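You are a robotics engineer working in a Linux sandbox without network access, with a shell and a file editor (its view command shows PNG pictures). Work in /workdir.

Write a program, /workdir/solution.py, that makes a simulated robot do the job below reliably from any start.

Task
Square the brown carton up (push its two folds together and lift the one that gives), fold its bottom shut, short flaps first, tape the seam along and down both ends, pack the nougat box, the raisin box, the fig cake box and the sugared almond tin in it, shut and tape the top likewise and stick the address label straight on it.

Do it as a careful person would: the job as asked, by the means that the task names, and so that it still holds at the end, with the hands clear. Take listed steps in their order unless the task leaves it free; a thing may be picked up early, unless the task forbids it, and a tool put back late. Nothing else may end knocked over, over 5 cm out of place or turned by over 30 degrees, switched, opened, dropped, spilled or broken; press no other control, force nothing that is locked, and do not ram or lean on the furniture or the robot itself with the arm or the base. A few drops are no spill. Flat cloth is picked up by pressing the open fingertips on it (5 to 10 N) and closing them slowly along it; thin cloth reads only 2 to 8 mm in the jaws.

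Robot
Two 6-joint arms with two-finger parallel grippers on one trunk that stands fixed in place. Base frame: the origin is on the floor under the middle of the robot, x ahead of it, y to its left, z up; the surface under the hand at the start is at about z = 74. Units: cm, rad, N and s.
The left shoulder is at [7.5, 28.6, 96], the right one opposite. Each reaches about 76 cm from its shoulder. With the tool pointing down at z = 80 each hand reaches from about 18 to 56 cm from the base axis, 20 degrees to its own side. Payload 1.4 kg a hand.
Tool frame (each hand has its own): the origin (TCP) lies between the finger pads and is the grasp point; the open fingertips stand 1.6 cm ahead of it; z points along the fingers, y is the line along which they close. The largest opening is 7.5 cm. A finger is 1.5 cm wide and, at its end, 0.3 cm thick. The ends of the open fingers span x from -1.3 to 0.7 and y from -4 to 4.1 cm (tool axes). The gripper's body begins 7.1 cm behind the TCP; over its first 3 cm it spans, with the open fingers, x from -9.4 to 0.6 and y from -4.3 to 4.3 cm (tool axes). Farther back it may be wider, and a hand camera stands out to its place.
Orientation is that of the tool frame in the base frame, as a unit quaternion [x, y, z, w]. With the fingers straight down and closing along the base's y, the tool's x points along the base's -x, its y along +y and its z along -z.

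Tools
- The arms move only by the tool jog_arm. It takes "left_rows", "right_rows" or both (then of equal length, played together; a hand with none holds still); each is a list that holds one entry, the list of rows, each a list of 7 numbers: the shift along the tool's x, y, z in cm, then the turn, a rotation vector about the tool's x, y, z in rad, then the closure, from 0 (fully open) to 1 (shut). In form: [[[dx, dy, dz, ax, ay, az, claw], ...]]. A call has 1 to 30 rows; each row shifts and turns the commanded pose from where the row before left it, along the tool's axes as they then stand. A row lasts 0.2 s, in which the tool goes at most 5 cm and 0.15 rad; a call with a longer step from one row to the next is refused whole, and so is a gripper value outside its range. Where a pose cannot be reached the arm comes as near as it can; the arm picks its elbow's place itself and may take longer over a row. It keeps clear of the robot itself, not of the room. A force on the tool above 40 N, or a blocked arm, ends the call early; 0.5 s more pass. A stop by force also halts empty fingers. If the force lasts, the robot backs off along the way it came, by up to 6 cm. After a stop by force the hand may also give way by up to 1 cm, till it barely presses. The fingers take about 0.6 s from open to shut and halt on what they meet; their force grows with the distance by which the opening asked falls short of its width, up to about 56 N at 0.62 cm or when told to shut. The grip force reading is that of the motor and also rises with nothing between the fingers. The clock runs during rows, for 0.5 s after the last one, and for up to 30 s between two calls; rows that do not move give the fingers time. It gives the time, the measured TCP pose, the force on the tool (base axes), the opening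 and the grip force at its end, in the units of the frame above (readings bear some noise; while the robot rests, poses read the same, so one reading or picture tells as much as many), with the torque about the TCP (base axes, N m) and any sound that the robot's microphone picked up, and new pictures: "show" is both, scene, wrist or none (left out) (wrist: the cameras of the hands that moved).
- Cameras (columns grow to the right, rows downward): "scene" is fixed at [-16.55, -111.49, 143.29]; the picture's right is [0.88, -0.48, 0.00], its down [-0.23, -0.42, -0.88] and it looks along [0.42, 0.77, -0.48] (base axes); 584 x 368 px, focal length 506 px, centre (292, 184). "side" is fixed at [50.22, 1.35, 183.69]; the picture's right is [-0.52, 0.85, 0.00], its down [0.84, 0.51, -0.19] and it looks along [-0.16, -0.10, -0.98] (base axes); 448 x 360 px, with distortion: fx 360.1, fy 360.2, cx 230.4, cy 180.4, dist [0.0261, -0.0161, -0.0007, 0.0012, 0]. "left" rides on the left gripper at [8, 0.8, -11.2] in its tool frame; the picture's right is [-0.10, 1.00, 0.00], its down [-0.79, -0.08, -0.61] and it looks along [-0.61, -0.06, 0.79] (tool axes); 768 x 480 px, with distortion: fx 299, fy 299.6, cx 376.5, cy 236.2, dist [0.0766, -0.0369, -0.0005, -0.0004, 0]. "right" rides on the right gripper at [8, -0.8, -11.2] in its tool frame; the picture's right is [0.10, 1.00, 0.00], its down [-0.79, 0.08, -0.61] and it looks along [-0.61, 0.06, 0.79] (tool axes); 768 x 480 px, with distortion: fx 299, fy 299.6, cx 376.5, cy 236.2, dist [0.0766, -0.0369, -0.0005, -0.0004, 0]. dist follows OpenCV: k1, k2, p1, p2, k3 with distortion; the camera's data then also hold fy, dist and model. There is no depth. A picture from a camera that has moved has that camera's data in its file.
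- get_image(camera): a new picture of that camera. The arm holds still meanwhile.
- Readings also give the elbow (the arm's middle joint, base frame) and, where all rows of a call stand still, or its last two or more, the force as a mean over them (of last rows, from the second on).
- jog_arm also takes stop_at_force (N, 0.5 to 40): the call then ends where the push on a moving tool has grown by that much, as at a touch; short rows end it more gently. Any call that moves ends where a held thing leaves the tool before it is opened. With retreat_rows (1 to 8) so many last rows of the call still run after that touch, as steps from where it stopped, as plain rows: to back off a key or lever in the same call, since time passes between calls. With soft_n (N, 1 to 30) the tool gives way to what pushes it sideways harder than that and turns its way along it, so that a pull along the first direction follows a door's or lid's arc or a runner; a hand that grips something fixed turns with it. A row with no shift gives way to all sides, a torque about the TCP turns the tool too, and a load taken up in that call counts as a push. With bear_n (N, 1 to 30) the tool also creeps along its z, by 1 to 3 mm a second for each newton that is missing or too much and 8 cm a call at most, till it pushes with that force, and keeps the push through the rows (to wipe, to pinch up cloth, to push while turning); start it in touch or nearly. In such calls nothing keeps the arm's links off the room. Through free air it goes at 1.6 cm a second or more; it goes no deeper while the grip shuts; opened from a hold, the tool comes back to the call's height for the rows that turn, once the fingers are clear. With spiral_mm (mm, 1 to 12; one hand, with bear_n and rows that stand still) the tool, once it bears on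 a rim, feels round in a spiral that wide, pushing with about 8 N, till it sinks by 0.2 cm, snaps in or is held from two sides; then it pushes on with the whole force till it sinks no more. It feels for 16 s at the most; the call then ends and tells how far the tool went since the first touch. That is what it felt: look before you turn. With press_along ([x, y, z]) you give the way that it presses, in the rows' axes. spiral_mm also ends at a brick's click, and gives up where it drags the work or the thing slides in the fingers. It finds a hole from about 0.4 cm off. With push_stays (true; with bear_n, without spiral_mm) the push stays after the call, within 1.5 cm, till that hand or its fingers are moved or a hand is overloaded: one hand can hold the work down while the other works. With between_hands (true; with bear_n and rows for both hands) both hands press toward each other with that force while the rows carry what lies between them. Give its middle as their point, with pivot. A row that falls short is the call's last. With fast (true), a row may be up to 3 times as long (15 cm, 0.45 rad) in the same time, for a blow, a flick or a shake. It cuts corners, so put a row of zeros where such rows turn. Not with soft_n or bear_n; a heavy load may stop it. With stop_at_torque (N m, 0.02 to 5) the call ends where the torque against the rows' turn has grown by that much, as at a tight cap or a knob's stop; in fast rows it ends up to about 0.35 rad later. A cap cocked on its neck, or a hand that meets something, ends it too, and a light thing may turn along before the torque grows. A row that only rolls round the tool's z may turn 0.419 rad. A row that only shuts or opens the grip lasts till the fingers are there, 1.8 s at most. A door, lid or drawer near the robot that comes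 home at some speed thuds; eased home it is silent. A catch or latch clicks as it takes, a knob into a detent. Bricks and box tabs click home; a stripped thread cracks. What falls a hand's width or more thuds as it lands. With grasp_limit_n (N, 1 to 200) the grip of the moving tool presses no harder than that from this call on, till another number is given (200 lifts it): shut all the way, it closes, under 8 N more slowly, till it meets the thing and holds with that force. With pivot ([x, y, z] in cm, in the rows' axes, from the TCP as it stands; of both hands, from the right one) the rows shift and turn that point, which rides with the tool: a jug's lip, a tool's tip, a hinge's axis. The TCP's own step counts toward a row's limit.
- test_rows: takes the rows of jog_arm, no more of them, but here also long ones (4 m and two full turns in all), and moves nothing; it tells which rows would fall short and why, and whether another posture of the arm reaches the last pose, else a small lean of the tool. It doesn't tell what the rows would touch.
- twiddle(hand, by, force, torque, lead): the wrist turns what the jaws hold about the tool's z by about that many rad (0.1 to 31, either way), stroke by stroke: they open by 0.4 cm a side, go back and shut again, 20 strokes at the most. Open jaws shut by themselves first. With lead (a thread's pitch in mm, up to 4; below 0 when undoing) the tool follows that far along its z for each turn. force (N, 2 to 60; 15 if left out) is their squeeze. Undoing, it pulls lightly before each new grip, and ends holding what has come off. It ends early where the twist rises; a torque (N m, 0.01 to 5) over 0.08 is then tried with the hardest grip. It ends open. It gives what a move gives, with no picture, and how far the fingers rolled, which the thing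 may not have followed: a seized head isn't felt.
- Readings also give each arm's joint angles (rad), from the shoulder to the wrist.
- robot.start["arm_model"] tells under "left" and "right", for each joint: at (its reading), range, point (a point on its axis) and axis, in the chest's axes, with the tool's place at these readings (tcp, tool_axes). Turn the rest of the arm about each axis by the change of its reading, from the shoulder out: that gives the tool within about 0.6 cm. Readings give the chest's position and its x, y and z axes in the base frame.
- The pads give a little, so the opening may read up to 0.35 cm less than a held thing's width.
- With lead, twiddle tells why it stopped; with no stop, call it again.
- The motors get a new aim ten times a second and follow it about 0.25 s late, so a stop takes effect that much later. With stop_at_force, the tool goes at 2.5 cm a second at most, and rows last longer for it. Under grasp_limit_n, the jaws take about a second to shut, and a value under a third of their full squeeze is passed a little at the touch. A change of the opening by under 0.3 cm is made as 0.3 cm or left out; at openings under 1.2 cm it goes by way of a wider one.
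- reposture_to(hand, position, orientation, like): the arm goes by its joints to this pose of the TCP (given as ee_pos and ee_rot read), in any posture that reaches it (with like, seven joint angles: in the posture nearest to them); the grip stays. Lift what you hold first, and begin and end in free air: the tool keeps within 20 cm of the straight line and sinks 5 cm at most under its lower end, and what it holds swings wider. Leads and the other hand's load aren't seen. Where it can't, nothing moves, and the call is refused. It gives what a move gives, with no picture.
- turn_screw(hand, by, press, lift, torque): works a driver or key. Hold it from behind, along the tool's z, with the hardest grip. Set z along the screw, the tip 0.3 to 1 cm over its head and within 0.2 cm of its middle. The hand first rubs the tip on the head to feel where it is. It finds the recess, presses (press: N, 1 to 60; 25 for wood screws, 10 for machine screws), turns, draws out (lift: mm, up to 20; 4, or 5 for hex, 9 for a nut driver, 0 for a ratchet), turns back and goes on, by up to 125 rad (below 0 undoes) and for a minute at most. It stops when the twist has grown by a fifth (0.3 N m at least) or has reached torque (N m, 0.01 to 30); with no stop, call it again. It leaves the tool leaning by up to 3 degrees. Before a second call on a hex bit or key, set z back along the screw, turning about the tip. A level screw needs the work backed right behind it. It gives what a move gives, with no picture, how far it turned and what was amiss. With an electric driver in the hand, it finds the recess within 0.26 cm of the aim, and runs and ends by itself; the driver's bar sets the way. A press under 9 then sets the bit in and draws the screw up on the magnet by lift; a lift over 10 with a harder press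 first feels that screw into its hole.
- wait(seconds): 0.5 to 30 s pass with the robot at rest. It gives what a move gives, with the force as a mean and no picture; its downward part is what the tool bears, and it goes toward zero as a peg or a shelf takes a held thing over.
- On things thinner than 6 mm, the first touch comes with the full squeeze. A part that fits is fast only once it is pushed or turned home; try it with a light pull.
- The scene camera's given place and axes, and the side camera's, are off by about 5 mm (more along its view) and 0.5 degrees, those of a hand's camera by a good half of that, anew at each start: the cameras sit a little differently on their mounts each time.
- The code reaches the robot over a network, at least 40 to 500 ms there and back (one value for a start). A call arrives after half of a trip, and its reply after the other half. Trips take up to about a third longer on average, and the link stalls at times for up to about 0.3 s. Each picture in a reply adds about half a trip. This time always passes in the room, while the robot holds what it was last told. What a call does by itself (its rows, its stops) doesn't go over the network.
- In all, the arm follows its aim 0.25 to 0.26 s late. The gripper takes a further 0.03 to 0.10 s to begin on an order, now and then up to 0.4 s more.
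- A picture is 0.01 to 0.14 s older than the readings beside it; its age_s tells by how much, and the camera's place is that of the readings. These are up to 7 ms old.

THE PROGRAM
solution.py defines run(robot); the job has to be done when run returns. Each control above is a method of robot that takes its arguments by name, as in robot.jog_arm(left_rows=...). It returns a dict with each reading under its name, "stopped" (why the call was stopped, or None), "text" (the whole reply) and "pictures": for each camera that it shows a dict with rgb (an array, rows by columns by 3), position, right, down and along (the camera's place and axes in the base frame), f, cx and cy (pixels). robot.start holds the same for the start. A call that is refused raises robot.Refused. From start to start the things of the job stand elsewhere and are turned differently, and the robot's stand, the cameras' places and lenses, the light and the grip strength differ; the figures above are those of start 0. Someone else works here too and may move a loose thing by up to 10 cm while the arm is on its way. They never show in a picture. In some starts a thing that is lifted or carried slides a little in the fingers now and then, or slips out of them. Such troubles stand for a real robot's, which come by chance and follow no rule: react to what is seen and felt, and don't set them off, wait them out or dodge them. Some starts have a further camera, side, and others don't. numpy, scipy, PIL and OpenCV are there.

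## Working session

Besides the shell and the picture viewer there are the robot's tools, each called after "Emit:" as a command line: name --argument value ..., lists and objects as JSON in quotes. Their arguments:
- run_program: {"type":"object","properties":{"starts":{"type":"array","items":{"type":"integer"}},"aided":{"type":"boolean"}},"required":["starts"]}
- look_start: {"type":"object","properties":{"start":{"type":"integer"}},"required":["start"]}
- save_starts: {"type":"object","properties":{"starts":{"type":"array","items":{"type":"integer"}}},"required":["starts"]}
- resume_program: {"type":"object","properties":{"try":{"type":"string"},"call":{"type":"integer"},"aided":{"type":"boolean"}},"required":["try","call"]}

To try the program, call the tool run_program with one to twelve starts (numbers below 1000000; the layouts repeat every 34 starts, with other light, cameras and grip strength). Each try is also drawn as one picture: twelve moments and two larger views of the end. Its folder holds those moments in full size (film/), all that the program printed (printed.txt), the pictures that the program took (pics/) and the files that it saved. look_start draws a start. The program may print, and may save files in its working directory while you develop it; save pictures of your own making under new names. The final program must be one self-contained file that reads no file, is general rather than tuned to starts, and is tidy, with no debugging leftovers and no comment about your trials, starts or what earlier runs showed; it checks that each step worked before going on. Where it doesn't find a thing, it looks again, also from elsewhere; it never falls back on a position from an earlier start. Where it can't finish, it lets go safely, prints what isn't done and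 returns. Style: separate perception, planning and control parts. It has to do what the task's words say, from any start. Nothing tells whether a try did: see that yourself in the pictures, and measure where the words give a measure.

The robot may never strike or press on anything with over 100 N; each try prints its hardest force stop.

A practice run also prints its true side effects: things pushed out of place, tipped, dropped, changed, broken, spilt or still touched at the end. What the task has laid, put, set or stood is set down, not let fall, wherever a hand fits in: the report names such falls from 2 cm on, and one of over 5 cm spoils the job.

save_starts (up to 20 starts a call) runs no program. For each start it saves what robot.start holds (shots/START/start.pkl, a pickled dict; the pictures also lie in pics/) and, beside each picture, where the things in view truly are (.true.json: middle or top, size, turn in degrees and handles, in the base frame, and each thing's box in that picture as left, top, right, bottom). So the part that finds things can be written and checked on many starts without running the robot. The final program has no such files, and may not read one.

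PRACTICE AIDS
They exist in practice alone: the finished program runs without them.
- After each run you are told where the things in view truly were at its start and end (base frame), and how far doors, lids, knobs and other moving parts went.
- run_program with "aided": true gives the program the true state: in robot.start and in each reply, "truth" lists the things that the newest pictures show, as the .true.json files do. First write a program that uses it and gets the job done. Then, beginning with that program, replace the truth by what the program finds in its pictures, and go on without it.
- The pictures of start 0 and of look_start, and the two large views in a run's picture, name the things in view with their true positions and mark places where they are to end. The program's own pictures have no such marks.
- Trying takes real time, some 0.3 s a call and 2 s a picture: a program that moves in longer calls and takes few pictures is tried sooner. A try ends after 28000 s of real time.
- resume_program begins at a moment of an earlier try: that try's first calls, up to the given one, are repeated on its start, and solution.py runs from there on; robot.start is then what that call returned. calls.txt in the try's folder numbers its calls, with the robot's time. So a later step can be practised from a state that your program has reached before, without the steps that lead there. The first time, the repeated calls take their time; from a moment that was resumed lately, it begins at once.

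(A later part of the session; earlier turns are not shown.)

```bash
cd /workdir; cat dev/rig.py dev/debug.py
```

```text
class Arm:
    """One arm's wanted state, and the command that brings its soft, rubbing joints there."""

    def __init__(self, hand, pose, claw):
        self.hand, self.claw = hand, claw
        self.goal = self.cmd = self.at = pose
        self.torque, self.drift, self.trim = np.zeros(6), np.zeros(6), np.zeros(3)
        self.weight, self.weight_at = 0.0, TIP

    def plan(self, states):
        """Adds to each (pose, torque, claw) the command and the way in which each joint last moved."""
        last, drift, out = solve_arm(self.hand, self.goal)[0], self.drift, []
        place, trim = self.goal.p, self.trim
        for pose, torque, claw in states:
            q = solve_arm(self.hand, pose)[0]
            drift, last = np.clip(drift + (q - last) / 0.004, -1, 1), q
            reach = np.linalg.norm((pose.p - ARM_BASE[self.hand])[:2])
            friction = vec(0.004, 0.006 + 0.0002 * reach, 0.009, 0.007, 0.008, 0.006)
            offset = friction * drift + (torque + Push(pose, Z * self.weight, self.weight_at).torques(self.hand)) / JOINT_STIFFNESS
            place, trim = pose.p, trim * math.exp(-np.linalg.norm(pose.p - place) / 15)
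            command = joint_axes(self.hand, q + offset)[2] @ joint_axes(self.hand, q)[2].inv() @ pose
            out.append((pose, torque, claw, command.shifted(trim), drift, trim))
        return out

    def forget(self):
        """The robot has set its command to where the tool is."""
        self.goal = self.cmd = self.at
        self.torque, self.drift, self.trim = np.zeros(6), np.zeros(6), np.zeros(3)


class Rig:
    """Both arms and the cameras: turns waypoints into rows and keeps the newest readings."""

    def __init__(self, robot):
        self.robot = robot
        self.cameras, self.arms, self.short = {}, {}, []
        self.take(robot.start)
        self.arms = {h: Arm(h, self.at[h], float(np.clip(1 - self.gap[h] / 7.5, 0, 1))) for h in HANDS}

    def take(self, reply):
        self.reply = reply
        if 'left_ee_pos' in reply:
            self.at = {h: Pose(reply[h + '_ee_pos'], Rotation.from_quat(reply[h + '_ee_rot']).as_matrix()) for h in HANDS}
            self.force = {h: np.array(reply[h + '_contact_force'], float) for h in HANDS}
            self.gap = {h: reply[h + '_finger_gap'] for h in HANDS}
            for h, arm in self.arms.items():
                arm.at = self.at[h]
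        for name, picture in (reply.get('pictures') or {}).items():
            self.cameras[name] = Camera(picture)
        return reply

    def call(self, name, **args):
        return self.take(getattr(self.robot, name)(**args))

    def look(self, name):
        self.call('get_image', camera=name)
        return self.cameras[name]

    def goal(self, hand):
        return self.arms[hand].goal

    def move(self, left=None, right=None, speed=12.0, spin=0.5, show='none', rest=0, **options):
        """Follow waypoints (a Pose or Push, a claw value, or a pair of both); True if the whole way was gone."""
        ways = {h: w if isinstance(w, list) else [w] for h, w in zip(HANDS, (left, right)) if w is not None}
        track = {h: [(self.arms[h].goal, self.arms[h].torque, self.arms[h].claw)] for h in ways}
        for i in range(max(len(w) for w in ways.values())):
            ends, n = {}, 1
            for h, way in ways.items():
                first = pose, torque, claw = track[h][-1]
                for part in (way[i] if isinstance(way[i], tuple) else (way[i],)) if i < len(way) else ():
                    if isinstance(part, (Pose, Push)):
                        pose, torque = (part, np.zeros(6)) if isinstance(part, Pose) else (part.pose, part.torques(h))
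                    else:
                        claw = float(part)
                distance, angle = first[0].gap(pose)
                strain = abs((torque - first[1]) / JOINT_STIFFNESS).max()
                n = max(n, *(math.ceil(v - 1e-6) for v in (5 * distance / speed, 5 * angle / spin, strain / 0.02)))
                ends[h] = first, (pose, torque, claw)
            for h, (a, b) in ends.items():
                track[h] += [(a[0].toward(b[0], k / n), a[1] + (b[1] - a[1]) * k / n, b[2]) for k in range(1, n + 1)]
        plans = {h: self.arms[h].plan(t[1:] + t[-1:] * rest) for h, t in track.items()}
        self.split_long_rows(plans)
        count = len(next(iter(plans.values())))
        size = math.ceil(count / math.ceil(count / 30))
        return all(self.play({h: p[i:i + size] for h, p in plans.items()}, show if i + size >= count else 'none', options)
                   for i in range(0, count, size))

    def split_long_rows(self, plans):
        i = 0
        while i < len(next(iter(plans.values()))):
            before = {h: p[i - 1][3] if i else self.arms[h].cmd for h, p in plans.items()}
            if any(d > 4.9 or a > 0.148 for d, a in (before[h].gap(p[i][3]) for h, p in plans.items())):
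                for h, p in plans.items():
                    p.insert(i, (*p[i][:3], before[h].toward(p[i][3], 0.5), *p[i][4:]))
            else:
                i += 1

    def play(self, plans, show, options):
        rows = {}
        for h, plan in plans.items():
            commands = [self.arms[h].cmd] + [s[3] for s in plan]
            steps = [a.inv() @ b for a, b in zip(commands, commands[1:])]
            rows[h + '_rows'] = [[[*map(float, d.p), *map(float, rotvec(d.R)), s[2]] for d, s in zip(steps, plan)]]
        reply = self.call('jog_arm', show=show, **rows, **options)
        stopped = reply['stopped'] or ''
        self.short = [h for h in plans if h + ' hand out of reach' in reply['text']]
        for h, plan in plans.items():
            arm = self.arms[h]
            arm.goal, arm.torque, arm.claw, arm.cmd, arm.drift, arm.trim = plan[-1]
        for h in HANDS if stopped else self.short:
            self.arms[h].forget()
        return not stopped and not self.short

    def error(self, hand):
        """How far the fingertips are from where they should be."""
        return self.goal(hand) @ TIP - self.at[hand] @ TIP

    def settle(self, *hands, show='none', within=0.15, tries=2):
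        """In free air: trim the commands till the tools stand at their goals."""
        for _ in range(tries):
            off = [h for h in hands if np.linalg.norm(self.error(h)) > within]
            if not off:
                break
            for h in off:
                self.arms[h].trim = self.arms[h].trim + self.error(h)
            self.move(show=show, rest=1, **{h: () for h in off})

    def track(self, within=0.5, tries=3, speed=6.0, show='none', **goals):
        """In contact: go to the goals, and lean the commands on till the tools have come there; True if they have."""
        for _ in range(tries):
            if not self.move(**goals, speed=speed, rest=1, show=show):
                return False
            errors = {h: self.error(h) for h in goals}
            for h, error in errors.items():
                self.arms[h].trim = self.arms[h].trim + 0.8 * error
            if max(map(np.linalg.norm, errors.values())) < within:
                return True
        return False

    def feel(self, hand, way, reach, step=0.4, lag=0.6, force=5.0):
        """Creep along a straight line till something holds the tool back; gives the pose on that line, or None."""
        way, start, before = unit(way), self.goal(hand), self.force[hand]
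        for i in range(1, math.ceil(reach / step) + 1):
            error = self.error(hand)
            if error @ way < 0.6 * lag:
                self.arms[hand].trim = self.arms[hand].trim + 0.7 * (error - way * (error @ way))
            went = self.move(**{hand: start.shifted(way * step * i)}, speed=2.5, rest=1)
            behind = self.error(hand) @ way
            if not went:
                return None if self.short else self.at[hand]
            if behind > lag or (before - self.force[hand]) @ way > force:
                return self.goal(hand).shifted(-way * behind)
        return None

    def skim(self, hand, way, reach, hover=0.3, step=0.3):
        """Touch the table, then creep along just over it till an edge holds the fingertips back; gives that pose or None."""
        arm, way = self.arms[hand], unit(way)
        self.settle(hand)
        idle = self.force[hand]
        floor = self.feel(hand, -Z, 2.5, step=0.25, force=3.5)
        if floor is None:
            return None
        start, gone = floor.shifted(Z * hover), 0.0
        self.move(**{hand: [start.shifted(Z * 0.8), start.shifted(Z * 0.15)]}, speed=4, rest=1)
        for _ in range(math.ceil(reach / step) + 6):
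            load, error = self.force[hand] - idle, start.shifted(way * gone) @ TIP - self.at[hand] @ TIP
            if load[2] > 4 and error[2] > 0.12:
                arm.trim = arm.trim + Z * 0.3
            elif gone > 0.5 and (error @ way > 0.7 or -load @ way > 3.5):
                return start.shifted(way * (gone - error @ way))
            else:
                arm.trim = arm.trim + Z * 0.7 * (error[2] if gone else error[2] + 0.1)
                gone += step
            if gone > reach or not self.move(**{hand: start.shifted(way * gone)}, speed=2.5, rest=1):
                break
        return None



import json, pickle, time, base64, zlib
np.set_printoptions(precision=2, suppress=True, linewidth=200)
LOG = []
TRUTH = {}
_take = Rig.take
_call = Rig.call
CALLS = [0]; STRICT = [True]
def _dtake(self, reply):
    for t in reply.get('truth') or []:
        TRUTH[t['name'].replace('brown carton ', '').replace('brown carton', 'front wall')] = dict(t, t=reply.get('time'), call=CALLS[0])
    return _take(self, reply)
def _dcall(self, name, **args):
    CALLS[0] += 1
    r = _call(self, name, **args)
    LOG.append(dict({k: v for k, v in r.items() if k != 'pictures'}, call=CALLS[0], name=name, args=args, cams={c: {k: v for k, v in p.items() if k != 'rgb'} for c, p in (r.get('pictures') or {}).items()}))
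    for k, v in r.items():
        if 'out of reach' in k: print('!! #%d' % CALLS[0], k[:5], str(v)[:110])
    if r.get('stopped'): print('!! #%d' % CALLS[0], r['stopped'][:130])
    bad = [float(m) for m in re.findall(r'short by ([\d.]+) cm', r.get('text', ''))]
    if STRICT[0] and name == 'jog_arm' and (r.get('stopped') or bad):
        STRICT[0] = False; _dcall(self, 'get_image', camera='scene'); kn(self, 'abort'); raise SystemExit
    for c, p in (r.get('pictures') or {}).items():
        cv2.imwrite('c%03d_%s.png' % (CALLS[0], c), p['rgb'][:, :, ::-1])
        json.dump({k: np.asarray(v).tolist() for k, v in p.items() if k != 'rgb'}, open('c%03d_%s.json' % (CALLS[0], c), 'w'))
    return r
Rig.take = _dtake
Rig.call = _dcall
def ang(n):
    t = TRUTH.get(n)
    return '  ? ' if t is None else ('%4.0f' % t['now'] + ('' if t['call'] == CALLS[0] else '~'))
def note(rig, s='', hands=HANDS):
    f = TRUTH.get('front wall', {}) if TRUTH.get('front wall', {}).get('call') == CALLS[0] else {}
    hs = ' '.join('%s%s e%s F%s' % (h[0], rig.at[h].p.round(1), (rig.at[h].p - rig.goal(h).p).round(1), rig.force[h].round(0)) for h in hands)
    print('#%d %s W%s B%s T%s %s | %s %s' % (CALLS[0], s, ang('left wall'), ''.join(ang(a + ' bottom flap') for a in ('left', 'right', 'front', 'back')),
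        ''.join(ang(a + ' top flap') for a in ('left', 'right', 'front', 'back')), ('C%s y%s t%s' % (f.get('centre'), f.get('yaw'), f.get('tilt')) if f else 'L%s' % TRUTH.get('left wall', {}).get('centre')), hs, ''))
def dump():
    pickle.dump(LOG, open('log.pkl', 'wb'))
STATES = {}
def _flat(v):
    if isinstance(v, Pose): return ('POSE', v.p, v.R)
    if isinstance(v, dict): return {k: _flat(x) for k, x in v.items()}
    if isinstance(v, list): return [_flat(x) for x in v]
    return v
def _unflat(v):
    if isinstance(v, tuple) and len(v) == 3 and isinstance(v[0], str) and v[0] == 'POSE': return Pose(v[1], v[2])
    if isinstance(v, dict): return {k: _unflat(x) for k, x in v.items()}
    if isinstance(v, list): return [_unflat(x) for x in v]
    return v
def mark(rig, name, **extra):
    STATES[name] = dict(call=CALLS[0], arms={h: _flat(vars(rig.arms[h])) for h in HANDS}, truth=dict(TRUTH), **_flat(extra))
    pickle.dump(STATES, open('states.pkl', 'wb'))
    print('== mark', name, 'call', CALLS[0])
def restore(rig):
    if not RESUME: return None
    s = pickle.loads(zlib.decompress(base64.b64decode(RESUME)))
    s = _unflat(s)
    for h in HANDS: vars(rig.arms[h]).update(s['arms'][h])
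    CALLS[0] = s['call']
    for v in TRUTH.values(): v['call'] = s['call']
    for k, v in s['truth'].items(): TRUTH.setdefault(k, v)
    return s
def run(robot):
    rig = Rig(robot)
    try:
        experiment(rig, restore(rig))
    except SystemExit:
        pass
    except Exception:
        import traceback; traceback.print_exc()
    dump()
def at_point(point, R, own):
    return Pose(np.asarray(point, float) - R @ own, R)
def cs(a): return math.cos(math.radians(a)), math.sin(math.radians(a))
def grip(gam, u=-19.5, flip=0):
    z = vec(math.sin(math.radians(gam)), 0, -math.cos(math.radians(gam)))
    return Pose((u, 4.4, -0.6), aim(z, vec(1, 0, 1) * (1 if flip else -1)))
def gun(p, psi, phi):
    s = vec(*cs(psi), 0); c, sn = cs(phi); u = -s * sn - Z * c; w = np.cross(Z, s)
    return Pose(p, np.column_stack([u, np.cross(w, u), w]))
def eye_pose(eye, target, off=12, hint=None):
    """tool pose with the camera at eye and the target `off` degrees from tool z"""
    d = unit(np.asarray(target, float) - eye)
    R = aim(d, -Z if hint is None else hint) @ rot(Y, off)
    return Pose(np.asarray(eye, float) - R @ vec(8, 0, -11.2), R)
def true_parts(fresh=True):
    last = max(v['call'] for k, v in TRUTH.items() if 'wall' in k or 'flap' in k)
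    T = {k: v for k, v in TRUTH.items() if v['call'] >= last - (0 if fresh else 8)}
    th = next((T[k]['now'] for k in ('left wall', 'right wall') if k in T), TRUTH['left wall']['now'])
    d = vec(-cs(th)[0], cs(th)[1], 0); n = vec(cs(th)[1], cs(th)[0], 0)
    mid = {'front': (vec(0, -7.5, 0), -Y), 'back': (vec(0, -7.5, 0) + 15 * d, Y), 'left': (vec(11, -7.5, 0) + 7.5 * d, n), 'right': (vec(-11, -7.5, 0) + 7.5 * d, -n)}
    a, b = [], []
    for w, (c, out) in mid.items():
        if w + ' wall' in T: a.append(c); b.append(T[w + ' wall']['centre'])
        for end, sg in (('bottom', -1), ('top', 1)):
            t = T.get('%s %s flap' % (w, end))
            if t:
                co, si = cs(t['now'])
                a.append(c + Z * sg * ((4.8 if w in ('front', 'back') else 4.4) + 3.75 * co) - out * 3.75 * si); b.append(t['centre'])
    return np.array(a), np.array(b, float), th
def true_carton():
    """Frame K of the front wall and the wall angle."""
    a, b, th = true_parts()
    if len(a) < 4: a, b, th = true_parts(False)
    R = Rotation.align_vectors(b - b.mean(0), a - a.mean(0))[0].as_matrix()
    return Pose(b.mean(0) - R @ a.mean(0), R), th
def true_flat():
    """Frame F (on the table under fold B, at the bottom hinge)."""
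    K, th = true_carton()
    p = K @ vec(-11, -7.5, -4.8)
    return Pose((p[0], p[1], TABLE), rot(Z, heading(K.R[:, 2])))
def kn(rig, s='', hands=HANDS):
    K, th = true_carton()
    hs = ' '.join('%s%s e%s F%s' % (h[0], rig.at[h].p.round(1), (rig.at[h].p - rig.goal(h).p).round(1), rig.force[h].round(0)) for h in hands)
    c = K @ vec(-7.5 * cs(th)[0], -7.5 + 7.5 * cs(th)[1], 0)
    print(re.sub(r'(?<=\d)\.(?=[ \]])', '', re.sub(r'\[ +', '[', re.sub(' +', ' ', '#%d %s W%.0f B%s T%s c%s x%s z%s | %s' % (CALLS[0], s, th, ''.join(' ' + ang(a + ' bottom flap') for a in ('left', 'right', 'front', 'back')),
        ''.join(' ' + ang(a + ' top flap') for a in ('left', 'right', 'front', 'back')), c.round(1), K.R[:, 0].round(2), K.R[:, 2].round(2), hs)))))
def true_gun(guess):
    t = TRUTH['red tape gun']; c = np.array(t['centre']); d = unit(c - t['handles'][0])
    def res(v):
        R = from_rotvec(v) @ guess.R; b = R @ vec(1, -0.08, 0)
        return np.r_[R @ unit((9.5, 0.96, 0)) - d, np.radians(wrap(heading(b) - t['yaw'], 180)) * np.linalg.norm(b[:2]), 0.05 * v]
    R = from_rotvec(optimize.least_squares(res, np.zeros(3)).x) @ guess.R
    return Pose(c - R @ vec(-13.4, 5.25, 0), R)
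```

```bash
cd /workdir; cat dev/steps.py dev/exp.py; cat tools/mk.py tools/dry.py tools/env.py tools/lg.py tools/v.py
```

```text
DRY = False
def skim(rig, h, poses, own, want):
    for P in poses:
        rig.move(**{h: P}, speed=2.5, rest=1)
        rig.arms[h].trim = rig.arms[h].trim + 0.8 * Z * (want - (rig.at[h] @ own)[2])
def true_box():
    K, th = true_carton()
    return Pose(K @ vec(-7.5 * cs(th)[0], -7.5 + 7.5 * cs(th)[1], 0), K.R @ rot(Z, (90 - th) / 2))
def stand(x, y, near=0):
    if DRY: return Pose((x, y, TABLE), rot(Z, near))
    B = true_box()
    return Pose((B.p[0], B.p[1], TABLE), rot(Z, near + wrap(heading(B.R[:, 0]) - near, 180)))
PARK = {'left': Pose((30, 22, 104), down(-15, 15)), 'right': Pose((30, -34, 104), down(10, 15))}
def margin(hand, poses):
    return min(solve_arm(hand, getattr(p, 'pose', p))[1] for p in poses)
def best(hand, options, make, enough=0.25):
    return max(options, key=lambda o: min(margin(hand, make(o)), enough))
def tumble(rig, H, half, pts, target, force=9.0, gap=7.5, lean=0, guard=False):
    """H: level frame between the hands, y to the left; pts: the hull in it."""
    depth = lambda a: -(pts @ rot(Y, a).T)[:, 2].min()
    def right(H, out, tilt):
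        return H @ tip_at(-Y * (half + 0.3 + out), pivot_R(tilt))
    tilt = best('right', (10, 20, 30, 40, 50), lambda t: [right(H, 0, t), right(H.shifted(Z * 8), 5, t)])
    def hands(H, a, out=0, f=0, lean=0):
        d = rot(Y, 25 + a) @ X
        L = H @ tip_at(Y * (half + 0.2 + out), rot(X, lean) @ aim(-Y * cs(27)[0] + d * cs(27)[1], d))
        return dict(left=Push(L, -H.R[:, 1] * f), right=Push(right(H, out, tilt), H.R[:, 1] * f))
    hull = Block(H @ Pose((pts.max(0) + pts.min(0)) / 2), np.ptp(pts, axis=0))
    travel(rig, 'left', hands(H, 0, 4)['left'].pose, [hull], 1 - gap / 7.5); kn(rig, 'round', [])
    if guard:
        rig.move(left=hands(H, 0, 1)['left'], rest=1, speed=8); rig.settle('left')
    else:
        travel(rig, 'right', hands(H, 0, 4)['right'].pose, [hull, GUN_BLOCK], 1)
        rig.move(**hands(H, 0, 2), rest=1, speed=8)
        rig.settle(*HANDS)
    rig.move(**hands(H, 0), speed=4)
    rig.move(**hands(H, 0, 0, force), speed=3, rest=1, show='scene'); kn(rig, 'held')
    E = Pose((target[0], target[1], H.p[2]), rot(Z, target[2]))
    for angles in [(a,) for a in range(0, 91, 15)]:
        way = []
        for a in angles:
            P = H.toward(E, min(1, a / 60)); P.p[2] = TABLE + depth(a) + 2.5
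            way.append(hands(P, a, 0, force))
        rig.move(left=[w['left'] for w in way], right=[w['right'] for w in way], speed=8, rest=1, show='scene'); kn(rig, 'turn'); assert DRY or true_box().p[2] > 83
    P.p[2] = TABLE + depth(90) - 0.3
    rig.move(**hands(P, 90, 0, force), speed=3, rest=1); kn(rig, 'down')
    rig.move(**hands(P, 90, 0.5, 0), speed=3)
    way = [hands(P, 90, 3), hands(P.shifted(Z * 4), 50, 6)]
    rig.move(left=[w['left'] for w in way], right=[w['right'] for w in way], show='scene'); kn(rig, 'free', [])
def corners(lo, hi): return np.array([[x, y, z] for x in (lo[0], hi[0]) for y in (lo[1], hi[1]) for z in (lo[2], hi[2])], float)
def swivel(rig, S, half, top, target, flap=0):
    """Pinch the near flap and turn the carton clockwise. S: stand frame with x away from the robot."""
    E = Pose((target[0], target[1], TABLE), rot(Z, target[2]))
    grips = [Pose((-half, 0, top - 7.5), rot(Y, -flap)) @ tip_at((0, y, 5.2), down(90, t)) for t in (30, 20, 40) for y in (-3, 0, -6)]
    G = best('right', grips, lambda G: [S.toward(E, t) @ G.ahead(-b).shifted(Z) for t in (0, 0.5, 1) for b in (0, 5)])
    P = S @ G
    travel(rig, 'right', P.ahead(-6).shifted(Z * 1), [tube(S @ Pose(R=rot(Z, 90)), top)], 0.4)
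    rig.move(right=P, rest=1); rig.settle('right')
    rig.move(right=1, rest=6, grasp_limit_n=15); kn(rig, 'pinch %.2f' % rig.gap['right'], ['right'])
    rig.move(right=[S.toward(E, t).shifted(Z * 0.7) @ G for t in np.linspace(0, 1, 7)] + [E @ G], speed=8, rest=1); rig.settle('right'); kn(rig, 'yawed', ['right'])
    rig.move(right=0.4, rest=3)
    rig.move(right=(E @ G).ahead(-5).shifted(Z * 1), show='scene'); kn(rig, 'free', [])
def folder(S, half, hinge, r=5.8):
    def hands(a, f=0, out=0, up=0):
        c, sn = cs(a); d = {}
        for h, sg in (('left', 1), ('right', -1)):
            own = vec(-1 + 1.5 * np.clip((a - 30) / 30, 0, 1), 0, 1.6)
            p = vec(0 if half > 10 else -2, sg * (half + out - r * sn + 0.2 * c), hinge + up + r * c + 0.2 * sn)
            d[h] = Push(S @ at_point(p, (rot(Y, -22) @ down(-90, 36) if sg > 0 else rot(Y, -3) @ down(90, 45)) if half > 10 else rot(Y, -20) @ down(-90 * sg, 47), own), S.R @ vec(0, -sg * c, -sn) * f, own)
        return d
    return hands
def fold(rig, S, half, hinge, moment, angles, r=5.8, ahead=0):
    """Fold the left and the right flap of the stand frame S (y across their hinges) at once."""
    hands = folder(S, half, hinge, r)
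    hull = Block(S.shifted(Z * (hinge + 7.9) / 2), (38 - 2 * half, 2 * half + 3, hinge + 7.9))
    for h in ('right', 'left'):
        travel(rig, h, hands(22, 0, 4.5, 1)[h].pose, [hull, GUN_BLOCK], 0.3)
    rig.settle(*HANDS)
    rig.move(**hands(22), speed=4)
    for a in angles:
        at = lambda a: hands(a, moment / r * np.interp(a, (25, 50), (0, 1)))
        ok = rig.track(left=at(a)['left'], right=at(a + ahead * (90 - a) / 90)['right'], within=0.7, show='scene' if a in (60, angles[-1]) else 'none'); kn(rig, 'fold%d' % a)
        assert DRY or max(np.linalg.norm(rig.error(h)) for h in HANDS) < 2.5
    mark(rig, 'folded%d' % half, stage=2.5 if half > 10 else 5)
    return hands
def unfold(rig, hands):
    way = [hands(75), hands(45, 0, 0, 2), hands(0, 0, 4, 2)]
    both(rig, way, speed=8, show='scene'); kn(rig, 'free', [])
OPEN_HULL = np.array([[x, y, z] for x in (-11.2, 11.2) for y in (-7.5, 7.5) for z in (-12.3, 12.3)])
SIZES = {'nougat box': (13, 5.2, 2.4), 'raisin box': (8.5, 5, 3.6), 'fig cake box': (8, 5, 3), 'sugared almond tin': (5.2, 5.2, 5.8)}
def true_blocks():
    b = [Block(Pose(TRUTH[n]['centre'], rot(Z, TRUTH[n]['yaw'])), s) for n, s in SIZES.items() if n in TRUTH]
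    b.append(Block(Pose((57.8, 23, 77.7)), (17, 12, 7.6)))
    b.append(Block(Pose((84, -15, 90)), (24, 60, 34)))
    return b
GUN_BLOCK = Block(Pose((46.1, -43.6, 76.9), rot(Z, 10)), (30, 13, 5.8))
def travel(rig, hand, goal, blocks, claw=None, load=np.zeros((0, 4)), spare=5.0):
    other = HANDS[hand == 'left']
    c, r = arm_balls(other, solve_arm(other, rig.at[other])[0], hand_balls(rig.gap[other]))
    gap = max(rig.gap[hand], 0 if claw is None else 7.5 * (1 - claw))
    space = Space(hand, np.r_[hand_balls(gap), load], list(blocks) + true_blocks(), (c[0], r))
    q, m, _ = solve_arm(hand, getattr(goal, 'pose', goal))
    ends = space.room(np.array([solve_arm(hand, rig.goal(hand))[0], q]))
    path = m > 0 and next(filter(None, (space.route(solve_arm(hand, rig.goal(hand))[0], q, spare * k) for k in (1, 0.6, 0.3, 0.12))), None)
    if m < 0.08 or ends[1] < 0.5 or not path: print('travel', hand, 'margin %.2f' % m, q, 'room', ends, space.rooms(q[None])[0].round(1))
    if not path:
        print('no route'); pickle.dump((hand, space.own, [(b.pose.p, b.pose.R, b.half) for b in space.blocks], space.other, solve_arm(hand, rig.goal(hand))[0], q), open('noroute.pkl', 'wb')); raise SystemExit
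    rows = rows_along(space, path)
    if isinstance(goal, Push): rows = [Push(p, goal.force, goal.point) for p in rows]
    return rig.move(**{hand: [p if claw is None else (p, claw) for p in rows]}, speed=25, spin=0.73, rest=1)
def tube(S, height=24.6):
    return Block(S.shifted(Z * height / 2), (24, 19, height))
def pivot_R(tilt): return rot(Y, -tilt) @ rot(X, 52) @ down(0)
def square(rig):
    F = true_flat()
    flat = Block(F @ Pose((4.8, 3.5, 0.6)), (24.6, 37, 1.2))
    own = vec(-0.25, 0.3, 1.6)
    T = lambda x, z, t=35, y=9: F @ at_point((x, y, z), rot(Y, -t) @ down(-90), own)
    ownr = vec(-0.25, -0.3, 1.6)
    U = lambda y, z, lean=24, x=-4: F @ at_point((x, y, z), rot(X, lean) @ down(0, 8), ownr)
    travel(rig, 'right', U(-17.5, 2.5), [flat, GUN_BLOCK], 1)
    travel(rig, 'left', T(-9.5, 2.5), [flat], 1)
    rig.move(left=T(-9.3, 1.6), right=U(-17, 1.4), rest=1)
    rig.skim('left', F.R[:, 0], 2.7, hover=0.6)
    P = rig.goal('left').shifted(-Z * 0.3)
    rig.move(left=Push(P, F.R @ vec(0.5, 0, -9)), speed=2, rest=2); kn(rig, 'pin', ['left'])
    F = true_flat()
    E = rig.skim('right', F.R[:, 1], 3.6, hover=0.3) or rig.goal('right')
    _, y0, z = F.inv() @ (E @ ownr); print(y0, z)
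    def Q(a, fa, fn, dr=0, lean=24, x=-4):
        c, sn = cs(a); r = 15.2 + dr
        return Push(U(y0 + 15.2 - r * c, z + r * sn, lean, x), F.R @ (vec(0, sn, c) * fn + vec(0, c, -sn) * fa), ownr)
    rig.move(right=Q(0, 2.5, 0), speed=2.5, rest=1)
    rig.move(right=[Q(*w) for w in [(5, 3, 1, 0, 28), (12, 3, 1, 0, 36), (25, 2.5, 1, 0, 52)]], speed=4, rest=1, show='scene'); kn(rig, 'lift', ['right'])
    assert DRY or TRUTH['left wall']['now'] > 15
    rig.move(right=[Q(*w) for w in [(45, 1, 1, -1, 60, -3), (65, 0, 1, -2.5, 60, 0.5), (87, 0, 1, -3.5, 54, 4)]], speed=7, rest=1); kn(rig, 'lift', ['right']); mark(rig, 'upright')
    for top in (138, 138):
        way = [Q(a, 0, 1, -3.5, 54 - 0.4 * (a - 87), 4) for a in np.linspace(87, top, 4)]
        rig.move(right=way, speed=8, rest=10); kn(rig, 'over', ['right'])
        rig.move(right=[Q(a, 0, 0, -3.5, 54 - 0.4 * (a - 87), 4) for a in (125, 105, 87, 68)], speed=8, rest=2); kn(rig, 'back', [])
        if not DRY and TRUTH['left wall']['now'] > 85: break
    rig.move(left=[P.shifted(Z * 0.5), P.ahead(-3), P.ahead(-7).shifted(Z)], speed=5, rest=1, show='scene'); kn(rig, 'unpinned', [])

def both(rig, way, **kw):
    return rig.move(left=[w['left'] for w in way], right=[w['right'] for w in way], **kw)
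def upend(rig, H, target, ready=False):
    """H: level frame at the lying carton's middle, x away from its mouth."""
    def hands(S, turn, tilt, back=0, lift=0):
        z = 22.3 * cs(turn)[1] + 6.2 * cs(turn)[0] + lift
        return {h: (S @ tip_at((0, s * 11.17, z), rot(Y, -tilt) @ down(0))).ahead(-back) for h, s in zip(HANDS, (1, -1))}
    S = H @ Pose((-10.0, 0, 0)); S.p[2] = TABLE
    if not ready:
        for h in HANDS:
            travel(rig, h, hands(S, 0, 69, 3.6)[h], [Block(H, (24.6, 23, 15.6)), GUN_BLOCK], 0.55)
        rig.settle(*HANDS)
        both(rig, [hands(S, 0, 69)], speed=5, rest=1); rig.settle(*HANDS); mark(rig, 'around', stage=1.5)
    rig.move(left=1, right=1, rest=6, grasp_limit_n=10); kn(rig, 'pinch %.2f %.2f' % (rig.gap['left'], rig.gap['right']), [])
    E = Pose((target[0] - 1.3, target[1], TABLE), rot(Z, target[2]))
    M = S.toward(E, 0.5)
    both(rig, [hands(S.toward(M, a / 50), a, 69 - a, 0, 0.8) for a in range(10, 50, 10)] + [hands(M, 50, 19, 0, 0.3)], speed=8, rest=1, show='scene'); kn(rig, 'half', [])
    for h in HANDS:
        rig.move(**{h: 0.6}, rest=2)
        rig.move(**{h: hands(M, 50, 60, 0, 0.3)[h]}, rest=1); rig.settle(h)
        rig.move(**{h: 1}, rest=6, show='scene'); kn(rig, 'regrip %.2f %.2f' % (rig.gap['left'], rig.gap['right']), [])
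    both(rig, [hands(M.toward(E, (a - 50) / 40), a, 110 - a, 0, 1.0) for a in range(60, 91, 10)] + [hands(E, 90, 20)], speed=8, rest=2, show='scene'); kn(rig, 'down')
    rig.move(left=0.6, right=0.6, rest=3)
    both(rig, [hands(E, 90, 20, 5)], speed=6, rest=1, show='scene'); kn(rig, 'free', [])
def long_grip(sg, S, hinge, a, lead=0):
    """Pinch on a long flap's end; S: stand frame with y along the carton, sg: the flap's side in x."""
    H = S @ Pose((7.67 * sg, -8.9 if sg > 0 else -7.8, hinge), rot(Y, -a * sg))
    return H @ tip_at((0, 0, 4.3), rot(Y, -lead * sg) @ down(90, 75 if sg > 0 else 68))
def open_hull(S, hinge): return Block(S.shifted(Z * (hinge + 7.6) / 2), (16, 22.6, hinge + 7.6))
def take_flap(rig, sg, S, hinge):
    P = long_grip(sg, S, hinge, 0, 3 + 3 * sg)
    travel(rig, 'right', P.ahead(-6.5), [open_hull(S, hinge), GUN_BLOCK], 0.45)
    rig.move(right=P, rest=1, speed=8); rig.settle('right')
    rig.move(right=(long_grip(sg, S, hinge, 3, 2), 1), rest=5, grasp_limit_n=45); kn(rig, 'pinch %.2f' % rig.gap['right'], ['right'])
def bend(rig, sg, S, hinge, angles):
    for a in angles:
        rig.track(right=Push(long_grip(sg, S, hinge, a, 2), (0, 0, -1)), tries=1, within=0.8, show='scene'); kn(rig, 'bend%d %.2f' % (a, rig.gap['right']), ['right'])
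def let_go(rig, sg, S, hinge):
    rig.call('wait', seconds=3)
    P = long_grip(sg, S, hinge, 44)
    rig.move(right=P, speed=6)
    rig.move(right=0.65, rest=2)
    rig.move(right=P.ahead(-6.5), speed=8, show='scene'); kn(rig, 'let go', [])
def carry(rig, sg, S, E, hinge, a=3):
    n = 2 + int(S.gap(E)[1] / 0.25)
    rig.move(right=[long_grip(sg, S.toward(E, k / n).shifted(Z * 0.3), hinge, a) for k in range(n + 1)] + [long_grip(sg, E, hinge, a)], speed=8, rest=1)
    rig.settle('right', show='scene'); kn(rig, 'carried', ['right'])
def across(x, y, yaw): return stand(x, y, yaw + 90) @ Pose(R=rot(Z, -90))
A = Pose((41.5, -3.5, TABLE), rot(Z, -26))
B = Pose((50, -10, TABLE), rot(Z, -85))
def edge_pose(N, hinge, x, y, z, fw=10): return N @ at_point((x, y, hinge + z), rot(Y, -fw) @ rot(X, -44) @ down(90), vec(-1, 0, 1.6))
def first(rig, hinge):
    S = across(*A.p[:2], -26)
    take_flap(rig, -1, S, hinge)
    carry(rig, -1, S, A, hinge); mark(rig, 'pinched', stage=2.7)
    N = across(*A.p[:2], -26)
    E = lambda *a: edge_pose(N, hinge, *a)
    way = [E(2.5, 14, 5, 25), E(2.5, 5, 5, 18), E(3, -6.0, 4.5)]
    travel(rig, 'left', way[0], [open_hull(N, hinge)], 1); rig.settle('left')
    rig.move(left=way[1:], speed=8, rest=1); rig.settle('left')
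    rig.move(left=Push(E(3.2, -6.0, -1.2), (0, 0, -2.5)), speed=5, rest=1, show='both'); kn(rig, 'held')
    bend(rig, -1, A, hinge, (20, 38))
    rig.move(left=[E(3.2, -6.0, 2), E(3, 5, 3, 18), E(3, 16, 4, 25)], speed=8); kn(rig, 'off', [])
    mark(rig, 'bent', stage=2.8)
    bend(rig, -1, A, hinge, (54, 70)); let_go(rig, -1, A, hinge); mark(rig, 'tucked', stage=3)
def second(rig, hinge):
    S = across(*A.p[:2], -26)
    travel(rig, 'left', PARK['left'], [open_hull(S, hinge)])
    take_flap(rig, 1, S, hinge)
    carry(rig, 1, S, B, hinge)
    bend(rig, 1, B, hinge, (25, 50, 70)); let_go(rig, 1, B, hinge); mark(rig, 'second', stage=4)
def lid(S, hinge): return Block(S.shifted(Z * (hinge + 4.6) / 2), (16, 22.6, hinge + 4.6))
def weigh(S, hinge, z, f=0, y=-7.5):
    own = vec(0.5, 0, 1.6)
    return Push(S @ at_point((0, y, hinge + z), down(90, 48), own), (0, 0, -f), own)
def hold_shut(rig, hinge):
    S = across(*B.p[:2], -85)
    travel(rig, 'left', weigh(S, hinge, 7).pose, [lid(S, hinge)], 0.2); rig.settle('left')
    for z, f in ((3.6, 1), (2, 7), (0.2, 12)):
        rig.track(left=weigh(S, hinge, z, f), tries=2, show='scene'); kn(rig, 'weigh', ['left'])
GUN0 = Pose((46.1, -43.6, 76.9), rot(Z, 10)) @ Pose((13.4, -5.25, 0))
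def take_gun(rig, blocks):
    P = GUN0 @ grip(30)
    travel(rig, 'right', P.shifted(Z * 7), blocks + [GUN_BLOCK], 0); rig.settle('right')
    rig.move(right=P.shifted(Z * 0.2), rest=1); rig.settle('right')
    rig.move(right=1, rest=5, grasp_limit_n=200); kn(rig, 'grip %.2f' % rig.gap['right'], ['right'])
    rig.arms['right'].weight, rig.arms['right'].weight_at = 4.0, grip(30).inv() @ vec(-12, 5, 0)
    rig.move(right=P.shifted(Z * 12), rest=1, show='both')
GUN_BALLS = np.array([(0, 0, 1.5, 1.7), (0, 0, -1.5, 1.7), (-4, 2, 0, 3.5), (-10.3, 6.2, 0, 6.2), (-20, 4.4, 0, 2), (-26, 4.4, 0, 2.3)], float)
def gun_load(G): return np.c_[G.inv() @ GUN_BALLS[:, :3], GUN_BALLS[:, 3]]
def roller(S, y, z, phi, fy=0, fz=0, G=grip(30)):
    return Push(S @ gun((0, y, z), -90, phi) @ G, S.R @ vec(0, fy, fz), G.inv().p)
def rn(rig, S, s='', G=grip(30)):
    g = S.inv() @ rig.at['right'] @ G.inv()
    print('   roller', g.p.round(1), 'phi %.0f' % math.degrees(math.atan2(g.R[1, 0], -g.R[2, 0])), 'w', g.R[:, 2].round(2), end=' '); kn(rig, s, ['right'])
def short_grip(sg, S, hinge, a, back=0):
    return (S @ Pose((1.8, 11.17 * sg, hinge - 0.4), rot(X, a * sg)) @ tip_at((0, 0, 4.8), down(0, 36))).ahead(-back)
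def crease(rig, sg, hinge):
    S = across(*A.p[:2], -26)
    G = lambda a, back=0: short_grip(sg, S, hinge, a, back)
    travel(rig, 'left', G(0, 5.8), [open_hull(S, hinge)], 0.4); rig.settle('left')
    rig.move(left=G(0), rest=1, speed=8); rig.settle('left')
    rig.move(left=1, rest=5, grasp_limit_n=45); kn(rig, 'pinch %.2f' % rig.gap['left'], ['left'])
    for a in (25, 52):
        rig.move(left=[G(a - 12), G(a)], speed=8, rest=1, show='scene'); kn(rig, 'crease%d' % a, ['left'])
    rig.call('wait', seconds=2)
    rig.move(left=G(28), speed=8); rig.move(left=0.6, rest=2)
    rig.move(left=[G(28, 3), G(20, 7)], speed=8, show='scene'); kn(rig, 'let go', [])

def fit_grip(rig):
    if DRY: return grip(30)
    return (true_gun(rig.at['right'] @ grip(30).inv()) @ Pose((0.15, -1.15, 0))).inv() @ rig.at['right']
def gn(rig, S, G, s):
    g = S.inv() @ rig.at['right'] @ G.inv(); t = g if DRY else S.inv() @ true_gun(S @ g) @ Pose((0.15, -1.15, 0))
    print('  read', g.p.round(1), 'true', t.p.round(1), 'phi %.0f' % math.degrees(math.atan2(t.R[1, 0], -t.R[2, 0])), rig.reply.get('heard', ''), end=' '); kn(rig, s, ['right'])
def side_hold(S, hinge, z, f=0):
    own = vec(0.5, 0, 1.6)
    return Push(S @ at_point((-5.8, -5, hinge + z), down(40, 48), own), (0, 0, -f), own)
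def tape(rig, hinge, stage, shift=7):
    top, end, r = hinge + 0.2, 11.35, 1.25
    S = across(50.9, -10.4, -87)
    def go(*w, s='', tries=2):
        if len(w) > 1: rig.move(right=[roller(S, *a, G=G) for a in w[:-1]], speed=4)
        rig.track(right=roller(S, *w[-1], G=G), speed=4, tries=tries, within=0.4, show='scene'); gn(rig, S, G, s)
    G = grip(30)
    if stage < 8:
        travel(rig, 'right', roller(S, end + 2, top + 3, 46).pose, [Block(S.shifted(Z * top / 2), (16, 23, top))], load=gun_load(G)); rig.move(right=(), show='scene')
        G = fit_grip(rig)
        go((end + 3, top + 1, 42), (end + 3, top - 3.3, 35), s='behind'); mark(rig, 'behind', stage=8)
    G = fit_grip(rig)
    if stage < 9:
        go((end + r + 0.7, top - 3.3, 30), s='close')
        go((end + r, top - 3.3, 28, -3, 0), s='wall', tries=1)
        go((end + r, top - 2, 29, -3, 0), (end + r, top, 32, -3, 0), s='up', tries=1)
        go((end + r * 0.8, top + r * 0.8, 34, -2, 0), (end - 0.3, top + r + 0.2, 33, 0, 0), s='edge')
        go((end - 0.3, top + r, 33, 0, -6), s='top', tries=1)
        go((5, top + r, 30, 0, -6), s='roll', tries=1)
        go((0.5, top + r, 26, 0, -6), s='roll', tries=1)
        rig.move(left=[weigh(S, hinge, 1), weigh(S, hinge, 3, 0, -9), weigh(S @ Pose((-12, 0, 0)), hinge, 4, 0, -10)], speed=8, show='scene'); kn(rig, 'left off', [])
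        mark(rig, 'half', stage=9)
    if stage < 10:
        go((-6, top + r, 40, 0, -6), s='roll', tries=1)
        go((-end + 0.5, top + r, 50, 0, -6), s='roll', tries=1)
        go((-end - r * 0.7, top + r * 0.7, 52, 0, -2), (-end - r - 0.3, top - 0.6, 55, 0, 0), s='edge')
        S = S @ Pose((0, shift, 0))
        go((-end - r, top - 0.6, 68, 0, 0), s='pushed')
        if not DRY: S = across(58, -10, -87)
        travel(rig, 'left', side_hold(S, hinge, 3).pose, [Block(S.shifted(Z * top / 2), (16, 23, top))], 1); rig.settle('left')
        rig.move(left=side_hold(S, hinge, 0.2, 12), speed=4, rest=1, show='scene'); kn(rig, 'side hold', ['left']); mark(rig, 'side', stage=10)
    if not DRY: S = across(58, -10, -87)
    G = fit_grip(rig)
    go((-end - r, top - 0.3, 66, 4, 0), s='wall', tries=1)
    for k in (1, 2, 3):
        go((-end - r + 0.6 * k, top - 2 * k, 66, 4, 0), s='down', tries=1)
    mark(rig, 'down', stage=11)
    for phi in (50, 43, 36):
        go((-end - r + 1.2, top - 6, phi, 3, 0), s='tilt', tries=1)
    go((-end - 5, top - 6, 35), (-end - 5, top + 2, 35), s='off', tries=1)
    rig.move(left=[side_hold(S, hinge, 1), side_hold(S, hinge, 3).pose.ahead(-12)], show='both'); mark(rig, 'taped', stage=12)
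def put_gun(rig, blocks):
    P = GUN0 @ grip(30)
    travel(rig, 'right', P.shifted(Z * 6), blocks, load=gun_load(grip(30)) * vec(1, 1, 1, 0.8)); rig.settle('right')
    rig.move(right=P.shifted(Z * 0.5), speed=5, rest=1, show='scene'); rig.arms['right'].weight = 0
    rig.move(right=P, speed=3, rest=1); rig.move(right=0, rest=3)
    rig.move(right=P.shifted(Z * 8), show='both'); print(TRUTH['red tape gun'])
def experiment(rig, s):
    stage = s['stage'] if s else 0
    if stage < 1:
        square(rig); mark(rig, 'square', stage=1)
        T = lambda x, z: tip_at((x, -3.9, z), rot(Y, -25) @ down(-90))
        rig.move(left=rig.goal('left').ahead(-1), speed=6)
        rig.move(left=[T(36, 78), T(36, 75)], speed=6, rest=1)
        rig.move(left=[Push(T(36, 74.4), (0, 0, -3)), Push(T(40.5, 74.4), (1.2, 0, -3))], speed=3, rest=1)
        rig.move(left=[T(40.3, 76), T(33, 82), T(30, 90)], speed=6, show='scene'); kn(rig, 'pushed', [])
    if stage < 2:
        T0 = true_box()
        H = Pose((50.5, -4, 81.9)) if DRY else Pose(T0.p, rot(Z, heading(T0.R[:, 2])))
        upend(rig, H, (*A.p[:2], -26)); mark(rig, 'up', stage=2)
    if stage < 2.2:
        travel(rig, 'right', PARK['right'], [open_hull(across(*A.p[:2], -26), 17.15)])
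        crease(rig, -1, 17.15); crease(rig, 1, 17.15); mark(rig, 'creased', stage=2.2)
    S = across(*A.p[:2], -26)
    if stage < 2.5:
        fold(rig, S, 11.17, 16.75, 18, (38, 55, 75, 98, 122))
    if stage < 3:
        rig.call('wait', seconds=2)
        unfold(rig, folder(S, 11.17, 16.75))
        first(rig, 17.15)
    if stage < 4:
        second(rig, 17.15)
    if stage < 5:
        S = stand(*B.p[:2], 5)
        fold(rig, S, 7.67, 17.15, 28, (45, 60, 75, 84)); rig.call('wait', seconds=3)
        hands = folder(S, 7.67, 17.15)
        both(rig, [hands(70), hands(45, 0, 0, 1), hands(30, 0, 3, 2)], speed=8, show='scene'); kn(rig, 'free', []); mark(rig, 'longs', stage=5)
    if stage < 6:
        take_gun(rig, [lid(across(*B.p[:2], -85), 17.15)]); mark(rig, 'gun', stage=6)
    if stage < 7:
        hold_shut(rig, 17.15); mark(rig, 'held', stage=7)
    if stage < 12: tape(rig, 17.15, stage)
    S = across(58, -10, -87)
    if stage < 13: put_gun(rig, [Block(S.shifted(Z * 8.7), (16, 23, 17.4))]); mark(rig, 'gunback', stage=13)
#!/usr/bin/env python3
# mk.py exp.py [run mark] -> solution.py
import sys,pickle,base64,zlib,glob
src=''.join(open(f).read() for f in ['dev/base.py','dev/plan.py','dev/rig.py','dev/debug.py','dev/steps.py'])
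res=''
if len(sys.argv)>2:
    d=glob.glob('runs/%03d_*'%int(sys.argv[2]))[0]
    s=pickle.load(open(d+'/states.pkl','rb'))[sys.argv[3]]
    res=base64.b64encode(zlib.compress(pickle.dumps(s))).decode(); print('resume',d,s['call'])
open('solution.py','w').write(src+'\nRESUME = %r\n'%res+open(sys.argv[1]).read())
#!/usr/bin/env python3
# dry.py [start]: kinematic dry run of solution.py (no contact); observe() returns the expected pose
import sys,pickle,os,json,glob
start=int(sys.argv[1]) if len(sys.argv)>1 else 8
src=open('/workdir/solution.py').read(); os.makedirs('/tmp/dry',exist_ok=True); os.chdir('/tmp/dry')
g={'DRY':True}; exec(compile(src,'solution.py','exec'),g); g['DRY']=True
np=g['np']; Rig=g['Rig']; HANDS=g['HANDS']
class R:
    def wait(self,seconds): T[0]+=seconds; return {}
r=R(); r.start=pickle.load(open(f'/workdir/shots/{start}/start.pkl','rb'))
r.start['truth']=[t for f in glob.glob(f'/workdir/shots/{start}/pics/*.true.json') for t in (lambda j:j if isinstance(j,list) else j['things'])(json.load(open(f)))]
T=[0.0]
def where():
    f=sys._getframe(2); o=[]
    while f and len(o)<2:
        if f.f_code.co_name not in('move','<genexpr>','settle','travel','play'): o.append('%s:%d'%(f.f_code.co_name,f.f_lineno))
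        f=f.f_back
    return ' '.join(o)
def play(self,plans,show,options):
    g['CALLS'][0]+=1; n=len(next(iter(plans.values()))); T[0]+=.2*n+.8
    for h,p in plans.items():
        ms=[g['solve_arm'](h,s[3])[:2] for s in p]; q,m=min(ms,key=lambda a:a[1])
        tr=min((g['TRUNK'].distance(c)-rr).min() for c,rr in (g['arm_balls'](h,a[0],np.array([[-4.4,0,-10,7.]])) for a in ms))
        if m<0.06 or tr<0: print('DRY #%d'%g['CALLS'][0],where(),h,'margin %.2f'%m,q,'trunk %.1f'%tr)
    ap=min(g['arms_apart'](*[plans[h][i][3] if h in plans else self.arms[h].cmd for h in HANDS]) for i in range(n))
    if ap<2.5: print('DRY #%d'%g['CALLS'][0],where(),'apart %.1f'%ap)
    for h,p in plans.items():
        a=self.arms[h]; a.goal,a.torque,a.claw,a.cmd,a.drift,a.trim=p[-1]; a.at=self.at[h]=a.goal; self.gap[h]=7.5*(1-a.claw)
    return True
Rig.play=play
Rig.feel=lambda self,hand,way,reach,*a,**k: (self.move(**{hand:self.goal(hand).shifted(g['unit'](way)*reach/2)}),self.goal(hand))[1]
Rig.skim=Rig.feel
Rig.look=lambda self,n: None
g['kn']=g['note']=lambda *a,**k: None
_restore=g['restore']
def restore(rig):
    s=_restore(rig)
    if s:
        g['TRUTH'].update(s['truth'])
    for h in HANDS: rig.at[h]=rig.arms[h].goal; rig.gap[h]=7.5*(1-rig.arms[h].claw)
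    return s
g['restore']=restore
g['run'](r); print('dry time %.0f s, calls %d'%(T[0],g['CALLS'][0]))
src=''.join(open('/workdir/dev/'+f).read() for f in ['base.py','plan.py','rig.py','debug.py','steps.py'])
exec(src)
import sys; sys.path.insert(0,'/workdir/tools')
from common import *
L=pickle.load(open(rundir(sys.argv[1])+'/log.pkl','rb')); a,b=map(int,sys.argv[2].split('-'))
for r in L:
    if a<=r['call']<=b and 'left_ee_pos' in r:
        o=[]
        for h in HANDS:
            if h[0] in sys.argv[3]:
                P=Pose(r[h+'_ee_pos'],Rotation.from_quat(r[h+'_ee_rot']).as_matrix())
                o.append('tip%s F%s T%s'%((P@TIP).round(2),np.round(r[h+'_contact_force']),np.round(r[h+'_torque'],1))+(' q%s'%np.round(r[h+'_joint angles'],2) if 'q' in sys.argv[3] else ''))
        print(r['call'],*o)
#!/usr/bin/env python3
# v.py run cols scale spec...   spec: 12s (scene) 12l 12r 12d (side), optional :x0,y0,x1,y1 ; 'S','D','L','R' = all of that camera; fN = film frame
import sys,glob,os,subprocess
d=glob.glob('/workdir/runs/%03d_*'%int(sys.argv[1]))[0]
N={'s':'scene','l':'left','r':'right','d':'side'}; fs=[]
for a in sys.argv[4:]:
    a,_,c=a.partition(':'); c=':'+c if c else ''
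    if a in 'SDLR': fs+=[f+c for f in sorted(glob.glob(d+'/c*_%s.png'%N[a.lower()]))]
    elif a[0]=='f': fs+=[f+c for f in sorted(glob.glob(d+'/film/%s*.png'%('%02d'%int(a[1:]) if a[1:] else '')))]
    else: fs.append(d+'/c%03d_%s.png'%(int(a[:-1]),N[a[-1]])+c)
if os.path.exists('/workdir/view/a.png'): os.remove('/workdir/view/a.png')
subprocess.run(['python3','/workdir/tools/mont.py','/workdir/view/a.png',sys.argv[2],sys.argv[3]]+fs)
```

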